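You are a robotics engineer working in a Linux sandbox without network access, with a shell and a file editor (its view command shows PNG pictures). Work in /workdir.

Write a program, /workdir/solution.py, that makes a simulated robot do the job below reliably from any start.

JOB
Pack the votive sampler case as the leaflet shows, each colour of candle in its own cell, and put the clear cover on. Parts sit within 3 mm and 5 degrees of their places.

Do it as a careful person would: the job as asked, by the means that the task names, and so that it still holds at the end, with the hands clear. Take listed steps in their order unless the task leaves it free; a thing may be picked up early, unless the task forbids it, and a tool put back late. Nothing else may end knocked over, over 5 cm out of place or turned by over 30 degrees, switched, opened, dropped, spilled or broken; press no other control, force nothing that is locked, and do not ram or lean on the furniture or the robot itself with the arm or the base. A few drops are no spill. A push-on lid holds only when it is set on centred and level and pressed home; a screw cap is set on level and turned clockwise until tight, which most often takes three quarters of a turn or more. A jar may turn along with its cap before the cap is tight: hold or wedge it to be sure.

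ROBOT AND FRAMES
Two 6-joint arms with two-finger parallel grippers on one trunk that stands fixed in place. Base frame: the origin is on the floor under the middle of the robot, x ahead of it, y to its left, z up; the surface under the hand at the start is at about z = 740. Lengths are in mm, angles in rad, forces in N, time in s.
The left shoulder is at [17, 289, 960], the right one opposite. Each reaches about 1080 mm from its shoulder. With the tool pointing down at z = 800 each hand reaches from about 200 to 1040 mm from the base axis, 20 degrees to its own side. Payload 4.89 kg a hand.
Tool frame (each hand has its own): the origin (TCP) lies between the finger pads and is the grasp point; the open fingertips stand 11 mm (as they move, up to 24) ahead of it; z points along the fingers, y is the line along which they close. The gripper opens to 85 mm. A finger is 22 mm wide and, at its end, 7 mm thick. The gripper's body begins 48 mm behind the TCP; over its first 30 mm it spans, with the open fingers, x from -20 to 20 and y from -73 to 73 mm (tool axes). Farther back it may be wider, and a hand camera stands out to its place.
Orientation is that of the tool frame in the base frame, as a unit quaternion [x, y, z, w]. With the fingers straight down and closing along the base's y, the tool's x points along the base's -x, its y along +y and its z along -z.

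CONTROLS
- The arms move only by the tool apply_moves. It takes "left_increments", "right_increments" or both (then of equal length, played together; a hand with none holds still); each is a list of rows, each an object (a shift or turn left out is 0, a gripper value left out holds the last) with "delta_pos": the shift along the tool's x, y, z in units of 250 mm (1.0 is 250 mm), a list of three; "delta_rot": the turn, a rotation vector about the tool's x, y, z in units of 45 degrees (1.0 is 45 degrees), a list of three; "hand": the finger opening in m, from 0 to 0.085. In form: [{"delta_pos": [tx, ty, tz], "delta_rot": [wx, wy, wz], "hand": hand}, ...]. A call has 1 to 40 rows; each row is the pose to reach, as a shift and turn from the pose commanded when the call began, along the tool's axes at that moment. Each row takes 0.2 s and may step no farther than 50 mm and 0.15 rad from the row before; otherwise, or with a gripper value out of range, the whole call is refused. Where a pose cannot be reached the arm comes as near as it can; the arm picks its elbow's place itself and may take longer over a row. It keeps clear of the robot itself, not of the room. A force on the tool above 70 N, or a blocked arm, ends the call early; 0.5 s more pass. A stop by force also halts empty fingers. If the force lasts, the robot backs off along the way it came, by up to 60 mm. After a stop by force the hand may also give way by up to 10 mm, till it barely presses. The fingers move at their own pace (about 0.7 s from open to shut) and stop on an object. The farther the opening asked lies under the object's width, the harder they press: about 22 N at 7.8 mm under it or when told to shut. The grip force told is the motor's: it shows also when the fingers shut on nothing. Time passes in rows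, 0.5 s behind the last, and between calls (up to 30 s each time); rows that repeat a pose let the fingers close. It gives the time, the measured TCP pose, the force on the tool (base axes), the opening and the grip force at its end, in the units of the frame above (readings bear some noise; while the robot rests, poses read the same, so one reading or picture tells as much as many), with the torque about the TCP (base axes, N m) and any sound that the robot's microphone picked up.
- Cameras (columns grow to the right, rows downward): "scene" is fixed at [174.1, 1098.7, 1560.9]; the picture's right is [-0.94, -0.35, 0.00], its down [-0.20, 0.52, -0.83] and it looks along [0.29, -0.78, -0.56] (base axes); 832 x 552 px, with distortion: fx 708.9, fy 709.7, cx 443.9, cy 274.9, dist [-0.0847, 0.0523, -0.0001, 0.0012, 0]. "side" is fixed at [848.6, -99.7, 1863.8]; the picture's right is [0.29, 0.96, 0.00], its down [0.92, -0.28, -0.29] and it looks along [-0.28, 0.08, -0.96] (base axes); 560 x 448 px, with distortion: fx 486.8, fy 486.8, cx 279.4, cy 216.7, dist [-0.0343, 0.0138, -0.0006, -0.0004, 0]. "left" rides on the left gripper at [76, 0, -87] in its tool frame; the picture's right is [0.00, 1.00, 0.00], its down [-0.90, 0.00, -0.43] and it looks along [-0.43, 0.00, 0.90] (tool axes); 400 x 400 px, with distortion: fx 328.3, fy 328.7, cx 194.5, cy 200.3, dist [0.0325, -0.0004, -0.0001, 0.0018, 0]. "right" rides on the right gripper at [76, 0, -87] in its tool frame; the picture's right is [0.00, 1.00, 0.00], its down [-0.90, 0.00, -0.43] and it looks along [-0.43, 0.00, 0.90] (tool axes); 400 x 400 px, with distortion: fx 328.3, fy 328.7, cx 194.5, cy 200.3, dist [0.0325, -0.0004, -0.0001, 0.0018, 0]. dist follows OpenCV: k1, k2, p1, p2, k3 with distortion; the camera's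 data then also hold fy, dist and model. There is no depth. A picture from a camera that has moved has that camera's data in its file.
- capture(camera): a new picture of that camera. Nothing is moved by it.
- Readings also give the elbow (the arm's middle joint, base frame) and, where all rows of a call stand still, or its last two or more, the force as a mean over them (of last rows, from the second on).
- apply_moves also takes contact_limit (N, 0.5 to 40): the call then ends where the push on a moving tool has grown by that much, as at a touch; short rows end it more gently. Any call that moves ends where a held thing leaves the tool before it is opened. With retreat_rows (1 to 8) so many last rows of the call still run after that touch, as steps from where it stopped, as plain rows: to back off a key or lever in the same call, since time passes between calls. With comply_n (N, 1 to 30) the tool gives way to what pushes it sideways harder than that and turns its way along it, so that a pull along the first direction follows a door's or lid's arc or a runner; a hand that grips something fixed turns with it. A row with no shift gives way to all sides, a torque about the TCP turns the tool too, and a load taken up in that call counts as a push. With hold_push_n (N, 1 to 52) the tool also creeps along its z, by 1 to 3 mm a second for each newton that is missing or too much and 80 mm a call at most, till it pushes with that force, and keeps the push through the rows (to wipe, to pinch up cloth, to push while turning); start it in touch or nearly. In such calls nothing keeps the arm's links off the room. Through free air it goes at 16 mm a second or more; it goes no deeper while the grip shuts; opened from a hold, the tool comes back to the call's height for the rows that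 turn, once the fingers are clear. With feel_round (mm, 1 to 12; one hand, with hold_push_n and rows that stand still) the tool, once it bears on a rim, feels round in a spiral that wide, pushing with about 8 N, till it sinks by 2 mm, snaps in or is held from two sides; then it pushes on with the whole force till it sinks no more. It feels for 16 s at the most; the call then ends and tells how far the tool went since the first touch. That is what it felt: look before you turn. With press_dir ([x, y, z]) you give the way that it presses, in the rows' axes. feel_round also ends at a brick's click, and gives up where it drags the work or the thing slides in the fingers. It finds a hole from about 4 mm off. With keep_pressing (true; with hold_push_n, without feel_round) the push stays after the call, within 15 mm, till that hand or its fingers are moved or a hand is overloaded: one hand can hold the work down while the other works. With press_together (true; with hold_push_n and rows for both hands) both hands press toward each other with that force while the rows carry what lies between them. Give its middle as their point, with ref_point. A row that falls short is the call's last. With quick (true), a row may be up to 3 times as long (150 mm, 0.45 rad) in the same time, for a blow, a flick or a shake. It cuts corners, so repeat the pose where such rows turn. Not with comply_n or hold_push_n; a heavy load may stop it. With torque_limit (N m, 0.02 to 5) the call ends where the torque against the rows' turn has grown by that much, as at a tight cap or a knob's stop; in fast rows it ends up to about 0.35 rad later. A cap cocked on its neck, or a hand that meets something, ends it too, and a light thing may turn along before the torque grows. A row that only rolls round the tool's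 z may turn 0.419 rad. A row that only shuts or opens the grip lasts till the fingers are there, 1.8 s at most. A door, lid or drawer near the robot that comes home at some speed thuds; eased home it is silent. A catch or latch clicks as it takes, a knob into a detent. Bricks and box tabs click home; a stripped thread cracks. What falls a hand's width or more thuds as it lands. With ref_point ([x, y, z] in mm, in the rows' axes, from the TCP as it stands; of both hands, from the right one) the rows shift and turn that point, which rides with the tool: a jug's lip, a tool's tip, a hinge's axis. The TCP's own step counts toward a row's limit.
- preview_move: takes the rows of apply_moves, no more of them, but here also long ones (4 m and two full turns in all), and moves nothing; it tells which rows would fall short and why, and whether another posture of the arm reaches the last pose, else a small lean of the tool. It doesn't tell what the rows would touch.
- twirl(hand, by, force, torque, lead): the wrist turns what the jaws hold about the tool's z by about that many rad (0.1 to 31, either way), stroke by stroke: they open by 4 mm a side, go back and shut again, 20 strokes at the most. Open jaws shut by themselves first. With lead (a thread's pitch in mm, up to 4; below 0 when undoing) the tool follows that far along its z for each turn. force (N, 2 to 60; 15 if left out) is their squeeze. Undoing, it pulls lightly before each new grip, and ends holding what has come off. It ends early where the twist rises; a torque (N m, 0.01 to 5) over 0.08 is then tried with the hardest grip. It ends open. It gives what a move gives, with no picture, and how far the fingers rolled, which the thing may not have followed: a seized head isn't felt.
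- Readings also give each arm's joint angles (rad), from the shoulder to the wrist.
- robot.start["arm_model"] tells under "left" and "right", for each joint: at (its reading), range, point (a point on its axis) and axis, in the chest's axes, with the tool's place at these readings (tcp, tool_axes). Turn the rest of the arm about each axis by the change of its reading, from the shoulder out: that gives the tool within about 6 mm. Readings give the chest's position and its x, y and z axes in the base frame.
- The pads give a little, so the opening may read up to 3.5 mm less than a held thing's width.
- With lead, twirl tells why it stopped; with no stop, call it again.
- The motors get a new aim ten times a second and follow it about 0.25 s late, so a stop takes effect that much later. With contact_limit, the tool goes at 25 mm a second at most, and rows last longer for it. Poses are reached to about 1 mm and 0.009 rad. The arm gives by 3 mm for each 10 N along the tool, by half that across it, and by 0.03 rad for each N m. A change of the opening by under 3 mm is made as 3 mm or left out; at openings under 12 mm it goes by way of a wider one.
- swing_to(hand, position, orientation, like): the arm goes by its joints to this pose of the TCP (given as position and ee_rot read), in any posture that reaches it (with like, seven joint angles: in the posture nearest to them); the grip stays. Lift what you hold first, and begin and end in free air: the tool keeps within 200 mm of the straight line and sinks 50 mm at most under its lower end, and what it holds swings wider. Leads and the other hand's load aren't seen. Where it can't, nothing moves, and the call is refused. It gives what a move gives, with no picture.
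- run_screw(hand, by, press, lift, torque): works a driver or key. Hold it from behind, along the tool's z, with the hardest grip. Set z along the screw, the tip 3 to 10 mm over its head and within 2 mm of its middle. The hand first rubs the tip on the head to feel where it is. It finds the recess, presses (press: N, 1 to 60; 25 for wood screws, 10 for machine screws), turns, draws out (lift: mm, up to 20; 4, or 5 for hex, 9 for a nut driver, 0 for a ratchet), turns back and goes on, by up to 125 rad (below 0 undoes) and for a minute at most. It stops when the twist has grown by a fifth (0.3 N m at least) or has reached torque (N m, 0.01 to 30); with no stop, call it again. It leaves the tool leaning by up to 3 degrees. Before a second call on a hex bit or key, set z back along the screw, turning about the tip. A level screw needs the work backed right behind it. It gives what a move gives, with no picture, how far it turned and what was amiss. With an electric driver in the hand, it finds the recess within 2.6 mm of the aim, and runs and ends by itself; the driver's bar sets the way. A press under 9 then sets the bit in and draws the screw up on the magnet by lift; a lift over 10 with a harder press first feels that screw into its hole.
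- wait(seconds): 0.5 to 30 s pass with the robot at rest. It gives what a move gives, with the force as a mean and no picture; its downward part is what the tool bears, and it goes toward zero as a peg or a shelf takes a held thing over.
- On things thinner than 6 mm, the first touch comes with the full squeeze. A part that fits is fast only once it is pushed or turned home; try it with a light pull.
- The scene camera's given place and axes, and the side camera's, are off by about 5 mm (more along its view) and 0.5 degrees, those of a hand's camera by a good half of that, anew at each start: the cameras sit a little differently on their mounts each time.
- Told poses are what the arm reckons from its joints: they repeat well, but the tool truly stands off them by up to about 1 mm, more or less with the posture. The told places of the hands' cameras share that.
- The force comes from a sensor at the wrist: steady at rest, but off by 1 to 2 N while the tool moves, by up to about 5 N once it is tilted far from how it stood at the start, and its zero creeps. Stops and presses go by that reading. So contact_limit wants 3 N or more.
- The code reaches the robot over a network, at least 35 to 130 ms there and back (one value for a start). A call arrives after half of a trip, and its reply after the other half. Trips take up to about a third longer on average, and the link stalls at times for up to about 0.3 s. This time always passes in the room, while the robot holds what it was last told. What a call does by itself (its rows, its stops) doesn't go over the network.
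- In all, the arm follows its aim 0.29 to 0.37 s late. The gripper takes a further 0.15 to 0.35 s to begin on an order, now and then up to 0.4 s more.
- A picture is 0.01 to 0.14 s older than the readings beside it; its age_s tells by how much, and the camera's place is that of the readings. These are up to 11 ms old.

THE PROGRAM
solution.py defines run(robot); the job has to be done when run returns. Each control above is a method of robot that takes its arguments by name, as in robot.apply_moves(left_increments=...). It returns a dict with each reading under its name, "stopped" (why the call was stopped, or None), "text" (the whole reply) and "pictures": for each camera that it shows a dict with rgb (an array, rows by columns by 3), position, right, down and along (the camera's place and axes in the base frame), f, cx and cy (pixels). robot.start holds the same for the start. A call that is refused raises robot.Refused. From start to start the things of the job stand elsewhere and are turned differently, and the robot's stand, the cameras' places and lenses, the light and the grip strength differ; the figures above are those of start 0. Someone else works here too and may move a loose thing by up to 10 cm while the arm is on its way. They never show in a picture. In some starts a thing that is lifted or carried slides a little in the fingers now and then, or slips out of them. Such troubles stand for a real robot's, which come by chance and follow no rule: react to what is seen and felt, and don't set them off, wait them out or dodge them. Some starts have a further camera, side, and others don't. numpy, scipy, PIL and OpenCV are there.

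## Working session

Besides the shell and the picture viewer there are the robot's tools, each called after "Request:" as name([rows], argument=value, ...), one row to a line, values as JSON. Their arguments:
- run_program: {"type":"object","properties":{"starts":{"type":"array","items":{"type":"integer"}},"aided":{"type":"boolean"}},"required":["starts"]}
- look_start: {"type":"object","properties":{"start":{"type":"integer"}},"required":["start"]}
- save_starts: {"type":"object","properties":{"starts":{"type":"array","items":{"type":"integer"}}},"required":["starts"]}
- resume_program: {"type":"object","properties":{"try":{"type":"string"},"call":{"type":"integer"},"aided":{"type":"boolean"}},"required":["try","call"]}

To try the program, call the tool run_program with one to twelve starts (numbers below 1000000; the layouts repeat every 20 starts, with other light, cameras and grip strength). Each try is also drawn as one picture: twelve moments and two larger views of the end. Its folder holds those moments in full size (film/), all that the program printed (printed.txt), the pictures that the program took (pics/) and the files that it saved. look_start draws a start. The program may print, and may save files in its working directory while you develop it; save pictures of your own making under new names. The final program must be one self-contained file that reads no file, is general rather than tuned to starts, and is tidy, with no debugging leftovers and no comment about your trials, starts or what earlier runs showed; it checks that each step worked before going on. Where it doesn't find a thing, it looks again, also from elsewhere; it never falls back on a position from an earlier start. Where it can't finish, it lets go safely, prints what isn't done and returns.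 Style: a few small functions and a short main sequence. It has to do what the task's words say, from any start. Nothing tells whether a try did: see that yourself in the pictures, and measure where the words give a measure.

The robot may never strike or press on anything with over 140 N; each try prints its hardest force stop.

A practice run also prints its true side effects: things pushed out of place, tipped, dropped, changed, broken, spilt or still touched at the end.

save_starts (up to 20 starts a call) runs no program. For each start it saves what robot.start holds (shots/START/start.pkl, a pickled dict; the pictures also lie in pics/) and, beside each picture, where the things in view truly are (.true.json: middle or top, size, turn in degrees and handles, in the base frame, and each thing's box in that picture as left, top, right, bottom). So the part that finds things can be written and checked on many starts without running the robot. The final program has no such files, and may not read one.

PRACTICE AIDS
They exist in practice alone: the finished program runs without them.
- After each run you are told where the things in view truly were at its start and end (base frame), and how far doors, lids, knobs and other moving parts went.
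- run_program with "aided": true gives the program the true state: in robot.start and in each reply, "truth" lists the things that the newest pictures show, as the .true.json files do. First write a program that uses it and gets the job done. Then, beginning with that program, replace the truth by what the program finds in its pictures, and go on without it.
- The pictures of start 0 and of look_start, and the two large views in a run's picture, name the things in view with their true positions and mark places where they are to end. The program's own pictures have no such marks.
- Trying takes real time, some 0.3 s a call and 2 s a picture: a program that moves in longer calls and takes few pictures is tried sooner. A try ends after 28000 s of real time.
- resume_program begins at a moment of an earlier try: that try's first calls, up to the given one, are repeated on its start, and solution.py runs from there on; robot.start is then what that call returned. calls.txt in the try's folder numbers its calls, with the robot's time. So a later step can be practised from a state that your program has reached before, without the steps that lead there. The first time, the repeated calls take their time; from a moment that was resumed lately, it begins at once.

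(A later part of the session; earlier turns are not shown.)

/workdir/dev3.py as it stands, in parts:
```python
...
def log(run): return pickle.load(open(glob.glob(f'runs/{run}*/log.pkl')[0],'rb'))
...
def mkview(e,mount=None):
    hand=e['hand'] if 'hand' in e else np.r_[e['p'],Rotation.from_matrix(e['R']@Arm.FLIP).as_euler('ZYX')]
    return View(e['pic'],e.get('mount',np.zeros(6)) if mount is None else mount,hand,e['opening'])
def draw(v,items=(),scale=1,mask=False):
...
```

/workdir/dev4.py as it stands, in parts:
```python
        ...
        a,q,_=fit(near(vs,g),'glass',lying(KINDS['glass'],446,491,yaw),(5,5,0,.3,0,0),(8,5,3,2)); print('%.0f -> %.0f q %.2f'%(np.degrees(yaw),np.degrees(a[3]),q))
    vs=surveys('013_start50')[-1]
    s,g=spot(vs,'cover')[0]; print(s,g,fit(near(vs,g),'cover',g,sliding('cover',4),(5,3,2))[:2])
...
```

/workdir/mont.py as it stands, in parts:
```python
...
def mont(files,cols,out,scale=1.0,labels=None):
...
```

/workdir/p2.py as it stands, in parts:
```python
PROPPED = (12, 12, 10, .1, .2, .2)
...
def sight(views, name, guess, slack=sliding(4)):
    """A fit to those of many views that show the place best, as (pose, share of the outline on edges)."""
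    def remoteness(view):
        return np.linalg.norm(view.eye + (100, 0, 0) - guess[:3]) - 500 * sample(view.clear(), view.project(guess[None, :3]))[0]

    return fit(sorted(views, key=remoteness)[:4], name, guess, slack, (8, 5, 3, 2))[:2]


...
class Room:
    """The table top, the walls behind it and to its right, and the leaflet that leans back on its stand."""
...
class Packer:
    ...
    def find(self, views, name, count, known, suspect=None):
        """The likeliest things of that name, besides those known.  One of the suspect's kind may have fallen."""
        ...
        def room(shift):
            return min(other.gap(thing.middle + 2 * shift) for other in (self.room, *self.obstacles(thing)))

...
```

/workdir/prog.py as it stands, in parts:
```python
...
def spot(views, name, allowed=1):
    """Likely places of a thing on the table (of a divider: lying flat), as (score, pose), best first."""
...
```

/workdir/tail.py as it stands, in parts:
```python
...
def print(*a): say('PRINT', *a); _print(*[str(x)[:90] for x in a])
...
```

Request:
run_program(starts=[40,42,50], aided=true)

```text
start 40: the program ran to its end; ended at 1696 s after 986 calls; force stops 0; side effects: none; picture: runs/021_start40/film.png
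truly, at the start (base frame, mm): sampler case middle [609.0, -27.0, 757.0], turned -90.0 degrees; long divider middle [828.0, 263.0, 760.0], turned -89.0 degrees; short divider middle [787.0, 329.0, 760.0], turned -89.0 degrees; short divider middle [789.0, 197.0, 760.0], turned -89.0 degrees; short divider middle [748.0, 262.0, 760.0], turned -89.0 degrees; votive glass middle [400.0, -43.0, 760.0], turned 168.0 degrees; votive candle middle [617.0, -440.0, 767.0], turned 19.0 degrees; votive glass middle [592.0, 465.0, 760.0], turned 132.0 degrees; votive candle middle [562.0, -333.0, 767.0], turned 179.0 degrees; votive glass middle [481.0, 119.0, 760.0], turned 47.0 degrees; votive candle middle [503.0, -258.0, 767.0], turned -66.0 degrees; votive glass middle [645.0, 296.0, 760.0], turned -180.0 degrees; votive candle middle [465.0, 3.0, 767.0], turned 169.0 degrees; votive glass middle [492.0, 345.0, 760.0], turned 78.0 degrees; votive candle middle [790.0, -323.0, 767.0], turned -145.0 degrees; votive glass middle [967.0, 237.0, 760.0], turned 30.0 degrees
truly, at the end (base frame, mm): sampler case middle [608.0, -26.0, 757.0], turned -90.0 degrees; long divider middle [828.0, 263.0, 760.0], turned -89.0 degrees; short divider middle [787.0, 329.0, 760.0], turned -89.0 degrees; short divider middle [789.0, 197.0, 760.0], turned -89.0 degrees; short divider middle [748.0, 262.0, 760.0], turned -89.0 degrees; votive glass middle [400.0, -43.0, 760.0], turned 168.0 degrees; votive candle middle [632.0, 62.0, 777.0], turned -11.0 degrees; votive glass middle [592.0, 465.0, 760.0], turned 132.0 degrees; votive candle middle [562.0, -333.0, 767.0], turned 179.0 degrees; votive glass middle [634.0, 62.0, 765.0], turned 89.0 degrees; votive candle middle [503.0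, -258.0, 767.0], turned -66.0 degrees; votive glass middle [645.0, 296.0, 760.0], turned -180.0 degrees; votive candle middle [465.0, 3.0, 767.0], turned 169.0 degrees; votive glass middle [492.0, 345.0, 760.0], turned 78.0 degrees; votive candle middle [790.0, -323.0, 767.0], turned -145.0 degrees; votive glass middle [967.0, 237.0, 760.0], turned 30.0 degrees
Setback: practice drop of the glass
solution.py:917: UserWarning: Gimbal lock detected. Setting third angle to zero since it is not possible to uniquely determine all angles.
  try: r = f(self, *a, **k)
Setback: practice drop of the red
Setback: practice drop of the cover
Setback: the fingers missed the cover
Setback: the fingers missed the cover
Setback: the fingers missed the cover
Setback: the cover is not where it was
Setback: the fingers missed the cover
Setback: the fingers missed the cover
Setback: the fingers missed the cover
Setback: the fingers missed the cover
Setback: the cover is not where it was
Setback: the cover is not where it was
Setback: the cover is not where it was
Setback: the cover is not where it was
Setback: the fingers missed the cover
Not packed: cover

start 42: the program ran to its end; ended at 495 s after 301 calls; force stops 0; side effects: none; picture: runs/021_start42/film.png
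truly, at the start (base frame, mm): sampler case middle [513.0, -113.0, 757.0], turned -8.0 degrees; long divider middle [860.0, 338.0, 760.0], turned -72.0 degrees; short divider middle [801.0, 388.0, 760.0], turned -72.0 degrees; short divider middle [842.0, 262.0, 760.0], turned -72.0 degrees; short divider middle [784.0, 313.0, 760.0], turned -72.0 degrees; votive glass middle [499.0, 48.0, 760.0], turned 21.0 degrees; votive candle middle [533.0, -313.0, 767.0], turned -28.0 degrees; votive glass middle [587.0, 288.0, 760.0], turned -169.0 degrees; votive candle middle [661.0, -313.0, 767.0], turned 36.0 degrees; votive glass middle [643.0, 93.0, 760.0], turned 69.0 degrees; votive candle middle [680.0, -450.0, 767.0], turned -132.0 degrees; votive glass middle [533.0, 194.0, 760.0], turned 43.0 degrees; votive candle middle [763.0, -224.0, 767.0], turned 174.0 degrees; votive glass middle [505.0, 364.0, 760.0], turned -169.0 degrees; votive candle middle [702.0, -235.0, 767.0], turned 98.0 degrees; votive glass middle [684.0, 343.0, 760.0], turned 159.0 degrees
truly, at the end (base frame, mm): sampler case middle [512.0, -113.0, 757.0], turned -8.0 degrees; long divider middle [860.0, 338.0, 760.0], turned -72.0 degrees; short divider middle [801.0, 388.0, 760.0], turned -72.0 degrees; short divider middle [842.0, 262.0, 760.0], turned -72.0 degrees; short divider middle [784.0, 313.0, 760.0], turned -72.0 degrees; votive glass middle [428.0, -71.0, 765.0], turned 7.0 degrees; votive candle middle [429.0, -71.0, 777.0], turned 11.0 degrees; votive glass middle [587.0, 288.0, 760.0], turned -169.0 degrees; votive candle middle [661.0, -313.0, 767.0], turned 36.0 degrees; votive glass middle [642.0, 97.0, 760.0], turned 90.0 degrees; votive candle middle [680.0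, -450.0, 767.0], turned -132.0 degrees; votive glass middle [533.0, 194.0, 760.0], turned 43.0 degrees; votive candle middle [763.0, -224.0, 767.0], turned 174.0 degrees; votive glass middle [505.0, 364.0, 760.0], turned -169.0 degrees; votive candle middle [702.0, -235.0, 767.0], turned 98.0 degrees; votive glass middle [684.0, 343.0, 760.0], turned 159.0 degrees
Setback: practice drop of the glass
Setback: practice drop of the red
Setback: practice drop of the cover
The case is packed and covered.

start 50: the program ran to its end; ended at 1529 s after 988 calls; force stops 0; side effects: none; picture: runs/021_start50/film.png
truly, at the start (base frame, mm): sampler case middle [494.0, 2.0, 757.0], turned 152.0 degrees; long divider middle [859.0, 270.0, 760.0], turned -90.0 degrees; short divider middle [819.0, 336.0, 760.0], turned -90.0 degrees; short divider middle [819.0, 204.0, 760.0], turned -90.0 degrees; short divider middle [779.0, 270.0, 760.0], turned -90.0 degrees; votive glass middle [920.0, 280.0, 760.0], turned 173.0 degrees; votive candle middle [449.0, -431.0, 767.0], turned 4.0 degrees; votive glass middle [645.0, 254.0, 760.0], turned 11.0 degrees; votive candle middle [661.0, -368.0, 767.0], turned 44.0 degrees; votive glass middle [680.0, 426.0, 760.0], turned -48.0 degrees; votive candle middle [524.0, -422.0, 767.0], turned 128.0 degrees; votive glass middle [672.0, 178.0, 760.0], turned -163.0 degrees; votive candle middle [535.0, -577.0, 767.0], turned -60.0 degrees; votive glass middle [506.0, 395.0, 760.0], turned -109.0 degrees; votive candle middle [490.0, -159.0, 767.0], turned -174.0 degrees; votive glass middle [594.0, 347.0, 760.0], turned -104.0 degrees
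truly, at the end (base frame, mm): sampler case middle [494.0, 2.0, 757.0], turned 152.0 degrees; long divider middle [859.0, 270.0, 760.0], turned -90.0 degrees; short divider middle [819.0, 336.0, 760.0], turned -90.0 degrees; short divider middle [819.0, 204.0, 760.0], turned -90.0 degrees; short divider middle [779.0, 270.0, 760.0], turned -90.0 degrees; votive glass middle [920.0, 280.0, 760.0], turned 173.0 degrees; votive candle middle [431.0, 69.0, 777.0], turned -86.0 degrees; votive glass middle [645.0, 254.0, 760.0], turned 11.0 degrees; votive candle middle [661.0, -368.0, 767.0], turned 44.0 degrees; votive glass middle [680.0, 426.0, 760.0], turned -48.0 degrees; votive candle middle [524.0, -422.0, 767.0], turned 128.0 degrees; votive glass middle [430.0, 69.0, 765.0], turned 162.0 degrees; votive candle middle [535.0, -577.0, 767.0], turned -60.0 degrees; votive glass middle [506.0, 395.0, 760.0], turned -109.0 degrees; votive candle middle [490.0, -159.0, 767.0], turned -174.0 degrees; votive glass middle [594.0, 347.0, 760.0], turned -104.0 degrees
Setback: practice drop of the glass
Setback: the glass is not where it was
Setback: practice drop of the red
Setback: practice drop of the cover
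Setback: the cover is not where it was
Setback: the cover is not where it was
Setback: the cover is not where it was
Setback: the fingers missed the cover
Setback: the cover is not where it was
Setback: the fingers missed the cover
Setback: the cover is not where it was
Setback: the cover is not where it was
Setback: the fingers missed the cover
Setback: the cover is not where it was
Setback: the cover is not where it was
Setback: the cover is not where it was
Not packed: cover
```

```bash
cd /workdir && for r in 021_start40 021_start42 021_start50; do echo == $r; grep -E "PRINT|resting|handed|picked|seated|dragged|STOP|set down|#[0-9]+ cover|stock" runs/$r/trace.txt | tail -n +2 | sed 's/the commanded pose is now the measured one//' | cut -c1-170 | head -27; done; rm -f v/a.png; cat > t_x.py <<'EOF'
from dev4 import *
ims=[]
for run in ('021_start40','021_start50'):
    l=log(run); ns=[e['n'] for e in l if any(f['name']=='cover' for f in e['fits'])][2:7]
    ims+=[draw(mkview(l[n]),[(f['name'],f['at']) for f in l[n]['fits']]) for n in ns]; print(ns)
mont(ims,5,'v/a.png')
EOF
python3 t_x.py
```

```text
== 021_start40
 132 c74  picked glass left (481.3 118.6 866.6 | -16.4 -0.2 0.1) 44.9
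 142 c78  PRINT Setback: practice drop of the glass
 218 c124    resting? #36 glass (481.9 103.2 740.0 | 0.0 0.0 0.0) -> (501.4 98.6 763.0 | -102.5 0.0 90.0) 0.77  err [-0.8  0.8  0. ] tilt 90
 218 c124 stock case[609. -27.] glass[399. -43.] glass[642. 381.] glass[645. 296.] glass[492. 345.] glass[592. 466.] glass[968. 238.] glass(501.4 98.6 763.0 | -102.5 0.0 
 236 c133 picked glass left (488.6 101.6 848.7 | -13.1 -0.2 0.3) 46.1
 259 c141 handed over right (499.7 -37.2 956.5 | 89.2 -44.9 0.5) 46.1
 282 c153 seated glass True [-0.2 -1.3]
 299 c163 picked red right (618.2 -440.2 873.4 | -16.2 -0.0 -0.1) 36.0
 307 c166 PRINT Setback: practice drop of the red
 380 c213    resting? #58 red (651.9 -448.5 740.0 | 0.1 0.0 0.0) -> (679.6 -458.0 758.5 | -105.2 0.0 90.0) 0.81  err [-0.3  0.4  0.5] tilt 88
 380 c213 stock case[609. -27.] red(679.6 -458.0 758.5 | -105.2 0.0 90.0)
 406 c223 picked red right (666.6 -453.7 845.8 | -15.7 0.0 0.0) 34.8
 431 c233 handed over left (500.0 41.2 961.5 | -90.3 -44.6 0.4) 36.0
 457 c247 seated red True [-1.  -0.7]
 469 c253    #64 cover (761.7 -33.2 740.0 | 90.6 0.0 0.0) q1.00 d[0.7 0.8 0.  2.6 0. ]
 471 c255    #65 cover (761.9 -32.8 740.0 | 90.7 0.0 0.0) q0.93 d[ 0.4 -0.2  0.   0.1  0. ]
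 482 c261 picked cover right (761.1 -32.1 913.0 | 90.9 -0.0 0.2) 13.7
 490 c266 PRINT Setback: practice drop of the cover
 560 c310    resting? #80 cover (710.1 608.0 740.0 | 88.6 0.0 0.0) -> (714.4 606.8 740.0 | 83.4 0.0 0.0) 0.32 
 560 c310 stock case[608. -26.] cover[714. 607.]
 571 c313    #81 cover (722.5 609.0 740.0 | 90.5 0.0 0.0) q0.54 d[ 3.1 -7.8  0.   7.1  0. ]
 573 c315    #82 cover (723.0 606.9 740.0 | 91.1 0.0 0.0) q0.50 d[-2.2 -0.5  0.   0.6  0. ]
 580 c319 PRINT Setback: the fingers missed the cover
 657 c368    resting? #97 cover (710.0 608.7 740.0 | 88.2 0.0 0.0) -> (715.8 614.0 740.0 | 84.7 0.0 0.0) 0.29 
 657 c368 stock case[608. -26.] cover[716. 614.]
 669 c372    #98 cover (723.4 615.5 740.0 | 90.3 0.0 0.0) q0.57 d[ 2.2 -7.4  0.   5.6  0. ]
 672 c375    #99 cover (722.6 608.8 740.0 | 88.6 0.0 0.0) q0.55 d[-6.7  0.8  0.  -1.7  0. ]
== 021_start42
 123 c72  picked glass left (498.7 47.9 867.1 | -31.3 -0.1 0.4) 45.6
 134 c77  PRINT Setback: practice drop of the glass
 189 c118 stock case[ 513. -113.] glass[684. 344.] glass[644.  93.] glass[505. 364.] glass[534. 194.] glass[570.   9.] glass[587. 289.] glass[593. 403.]
 218 c130 picked glass left (569.9 8.3 866.5 | -31.7 -0.1 -0.1) 44.3
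 234 c141 seated glass True [-0.6 -0.2]
 256 c154 picked red right (532.7 -314.2 874.2 | 0.3 -0.0 0.3) 36.3
 265 c158 PRINT Setback: practice drop of the red
 316 c196 stock case[ 513. -113.] red[ 619. -311.]
 339 c205 picked red right (618.2 -311.1 874.1 | -11.7 -0.2 0.3) 36.8
 356 c217 seated red True [-0.1 -0.1]
 367 c222    #58 cover (770.9 9.7 740.0 | -89.7 0.0 0.0) q0.94 d[ 0.8 -0.8  0.   1.6  0. ]
 370 c225    #59 cover (770.9 9.3 740.0 | -90.0 0.0 0.0) q0.97 d[ 0.4  0.   0.  -0.3  0. ]
 379 c230 picked cover left (770.9 9.3 913.8 | -90.3 0.2 0.1) 13.7
 385 c234 PRINT Setback: practice drop of the cover
 439 c273 stock case[ 512. -113.] cover[726.   2.]
 455 c277    #72 cover (725.8 1.8 740.0 | 81.3 0.0 0.0) q1.00 d[-0.   0.   0.  -1.1  0. ]
 457 c279    #73 cover (725.8 2.3 740.0 | 81.3 0.0 0.0) q0.93 d[ 0.4  0.1  0.  -0.1  0. ]
 464 c283 picked cover right (725.9 2.3 913.9 | 80.9 -0.4 -0.0) 13.7
 468 c285    #74 cover (472.1 -107.2 846.0 | -8.4 0.5 0.0) q0.38 d[ 0.1 -0.   0.   0.   0. ]
 472 c288    #75 cover (511.5 -113.7 789.8 | -8.9 0.0 -0.1) q0.50 d[-0. -0. -0.  0.  0.]
 488 c297 seated cover True [ 0.2 -0.1]
 495 c301 PRINT The case is packed and covered.
== 021_start50
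 121 c73  picked glass left (672.4 178.9 867.3 | -20.1 -0.1 0.0) 45.6
 131 c77  PRINT Setback: practice drop of the glass
 208 c128    resting? #36 glass (757.2 168.9 740.0 | 0.0 0.0 0.0) -> (762.9 167.5 745.3 | -5.1 -15.5 1.1) 0.83  err [ 0.3  0.7 -0.4] tilt 15
 208 c128 stock case[494.   2.] glass[645. 254.] glass[594. 347.] glass[921. 281.] glass[834. 446.] glass[680. 426.] glass[506. 395.] glass(762.9 167.5 745.3 | -5.1 -15.5
 221 c134 PRINT Setback: the glass is not where it was
 277 c175 stock case[494.   2.] glass[645. 254.] glass[921. 281.] glass[506. 395.] glass[595. 347.] glass[697. 195.] glass[834. 446.] glass[680. 427.]
 306 c188 picked glass left (697.0 195.1 867.5 | -14.7 -0.1 0.2) 45.1
 323 c200 seated glass True [ 0.2 -0.5]
 342 c212 picked red right (448.5 -431.3 874.0 | -16.0 0.3 -0.0) 36.7
 351 c217 PRINT Setback: practice drop of the red
 404 c258 stock case[494.   2.] red[ 509. -458.]
 432 c271 picked red right (508.6 -458.6 874.8 | 61.2 -0.0 0.3) 36.0
 450 c283 seated red True [ 0.6 -0.1]
 457 c287    #75 cover (781.1 -4.7 740.0 | 85.7 0.0 0.0) q1.00 d[0.2 0.8 0.  1.7 0. ]
 460 c290    #76 cover (781.0 -4.3 740.0 | 85.5 0.0 0.0) q0.91 d[ 0.4  0.1  0.  -0.3  0. ]
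 467 c294 picked cover right (780.4 -4.9 913.8 | 85.5 0.1 0.4) 13.7
 474 c299 PRINT Setback: practice drop of the cover
 546 c349    resting? #91 cover (569.8 608.5 740.0 | 93.6 0.0 0.0) -> (569.9 604.4 740.0 | 108.0 0.0 0.0) 0.28 
 546 c349 stock case[494.   2.] cover[570. 604.]
 557 c353    #92 cover (569.4 608.7 740.0 | 110.6 0.0 0.0) q0.45 d[ 4.2 -0.8  0.   2.5  0. ]
 557 c353 PRINT Setback: the cover is not where it was
 615 c396 stock case[494.   2.] cover[752. 608.]
 635 c402    #105 cover (759.0 608.9 740.0 | 84.6 0.0 0.0) q0.51 d[ 0.7 -7.3  0.  -3.8  0. ]
 637 c404    #106 cover (761.2 605.8 740.0 | 83.7 0.0 0.0) q0.34 d[-2.9 -2.4  0.  -0.9  0. ]
 637 c404 PRINT Setback: the cover is not where it was
 716 c459    resting? #121 cover (751.3 608.4 740.0 | 88.3 0.0 0.0) -> (752.7 616.0 740.0 | 79.0 0.0 0.0) 0.26 
 716 c459 stock case[494.   2.] cover[753. 616.]
[78, 79, 80, 81, 82]
[89, 90, 91, 92, 105]
```

View /workdir/v/a.png

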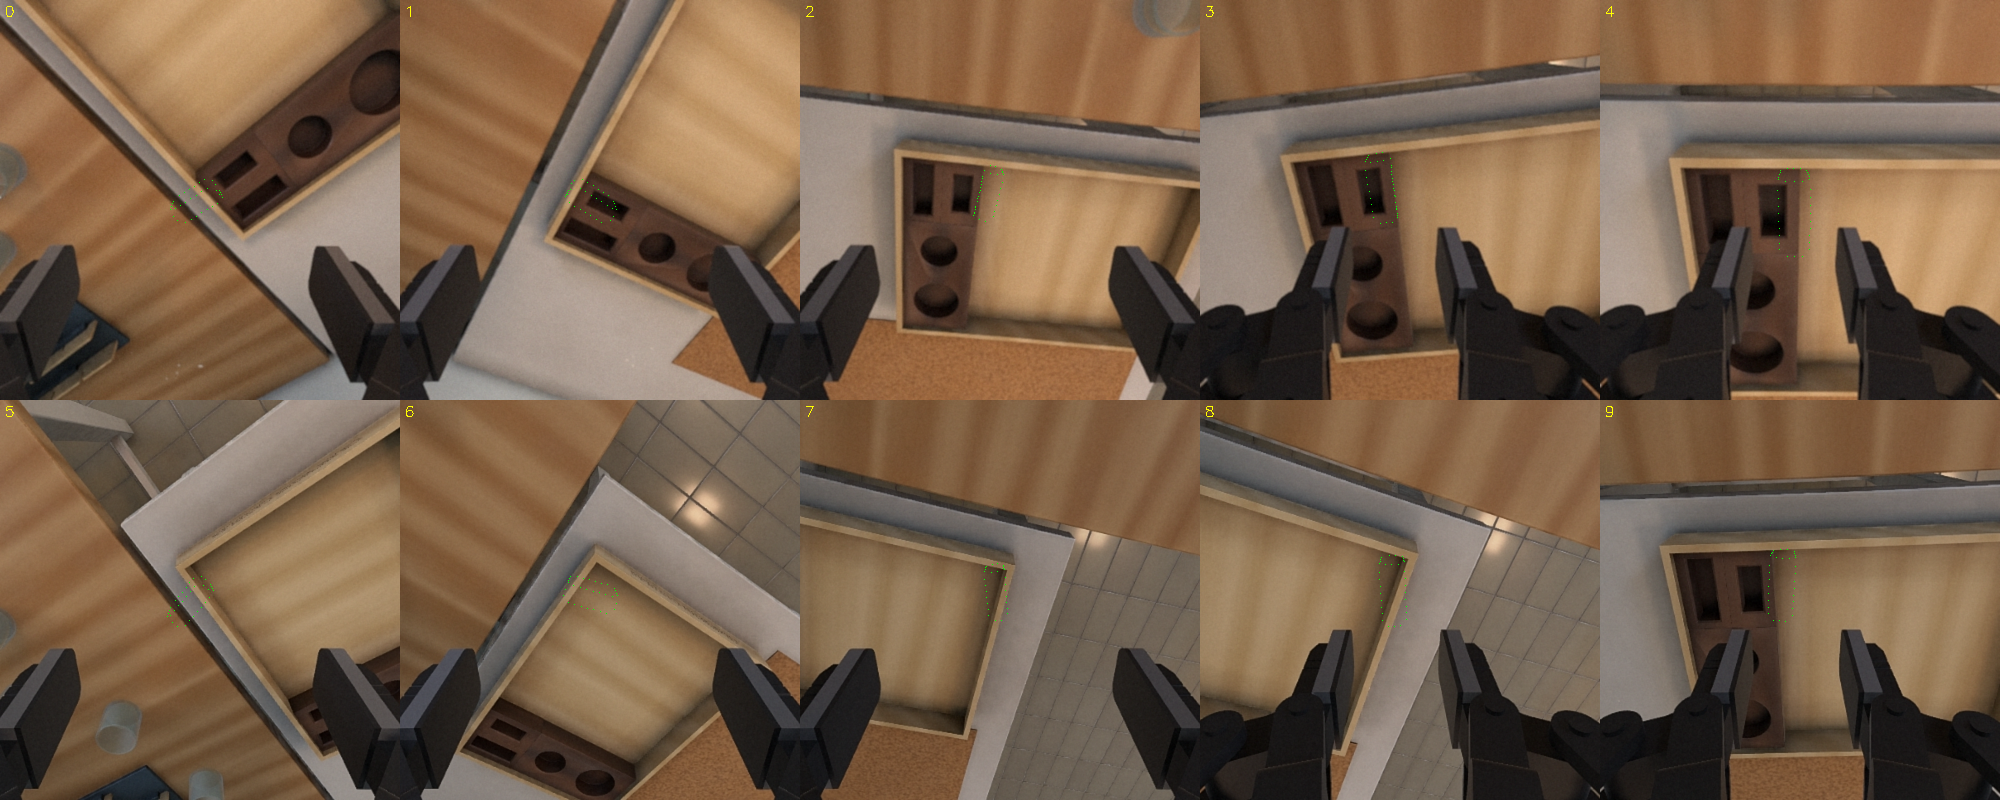

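```bash
cd /workdir && sed -n '/practice drop of the glass/,/picked glass/p' runs/021_start50/trace.txt | cut -c1-170 | head; rm -f v/a.png; cat >> dev4.py <<'EOF'
def allsurveys(run):
    l=log(run); es=[e for e in l if e['tag']=='take_stock/tour']; M={e['side']:e['mount'] for e in l}
    return [[mkview(e,M[e['side']]) for e in es[i:i+12]] for i in range(0,len(es),12)]
EOF
cat > t_x.py <<'EOF'
from dev4 import *
ims=[]
for run in ('021_start40','021_start50','013_start50'):
    vs=allsurveys(run)[-1]; P=Packer(Fake); P.room=Room(vs); print(run,P.room.low,P.room.high)
    out=[]; P.things=P.find(vs,'case',1,[]); print(P.things[0].at)
    for sc,g in spot(vs,'cover',P.room.top)[:10]:
        at,q=sight(vs,'cover',g,PROPPED); out.append('%.2f+%.2f(%d %d)'%(sc,q,*g[:2]))
    print(' '.join(out).replace('0.','.'))
    ims+=[draw(vs[k]) for k in (4,10)]
l=log('021_start50'); ims+=[draw(mkview(l[n]),[(f['name'],f['at']) for f in l[n]['fits']]) for n in (36,37)]
mont(ims,4,'v/a.png')
EOF
python3 t_x.py
```

```text
 131 c77  PRINT Setback: practice drop of the glass
 208 c128    resting? #36 glass (757.2 168.9 740.0 | 0.0 0.0 0.0) -> (762.9 167.5 745.3 | -5.1 -15.5 1.1) 0.83  err [ 0.3  0.7 -0.4] tilt 15
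 208 c128 stock case[494.   2.] glass[645. 254.] glass[594. 347.] glass[921. 281.] glass[834. 446.] glass[680. 426.] glass[506. 395.] glass(762.9 167.5 745.3 | -5.1 -15.5
 218 c131    #37 glass (763.3 167.6 745.3 | -96.9 1.1 15.5) q0.96 d[-0.1  0.3 -0.1 -2.1  0. ] err [-0.8 -0.2 -0.4] tilt 15
 221 c134    #38 glass (762.4 170.6 745.3 | -97.3 1.1 15.5) q0.16 d[-2.9 -1.2  0.3 -0.4  0. ]
 221 c134 PRINT Setback: the glass is not where it was
 277 c175 stock case[494.   2.] glass[645. 254.] glass[921. 281.] glass[506. 395.] glass[595. 347.] glass[697. 195.] glass[834. 446.] glass[680. 427.]
 295 c180    #51 glass (696.3 195.5 740.0 | -14.3 0.0 0.0) q0.92 d[-0.5 -0.1  0.   0.9  0. ] err [-0.8  0.3  0. ] tilt 0
 298 c183    #52 glass (696.5 195.9 740.0 | -15.0 0.0 0.0) q0.86 d[ 0.   0.4  0.  -0.7  0. ] err [-0.7  0.8  0. ] tilt 0
 301 c185    feel -0.1  F[0.2 0.2 0.4]
021_start40 [ 247. -637.    0.] [1045.  611.    0.]
[608.33 -26.21 740.     1.57   0.     0.  ]
.55+.62(748 611) .53+.40(949 -328) .50+.60(709 611) .48+.59(745 -28) .39+.47(883 -319) .35+.60(505 41) .32+.33(811 104) .31+.46(559 5) .31+.38(853 -238) .31+.33(607 -130)
021_start50 [ 295. -640.    0.] [1093.  614.    0.]
[494.17   2.24 740.     2.66   0.     0.  ]
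.55+.55(406 110) .52+.89(685 14) .50+.80(571 611) .50+.42(985 -325) .47+.49(379 20) .44+.67(751 611) .39+.54(790 611) .39+.43(958 119) .38+.49(817 -13) .35+.41(943 -322)
013_start50 [ 295. -640.    0.] [1093.  563.    0.]
[495.65   0.73 740.     2.66   0.     0.  ]
.53+.47(406 107) .53+.97(709 -7) .52+.45(988 -328) .51+.41(958 122) .46+.51(445 -73) .34+.69(925 -319) .33+.50(370 68) .32+.47(817 -19) .30+.53(361 23) .30+.49(487 68)
```

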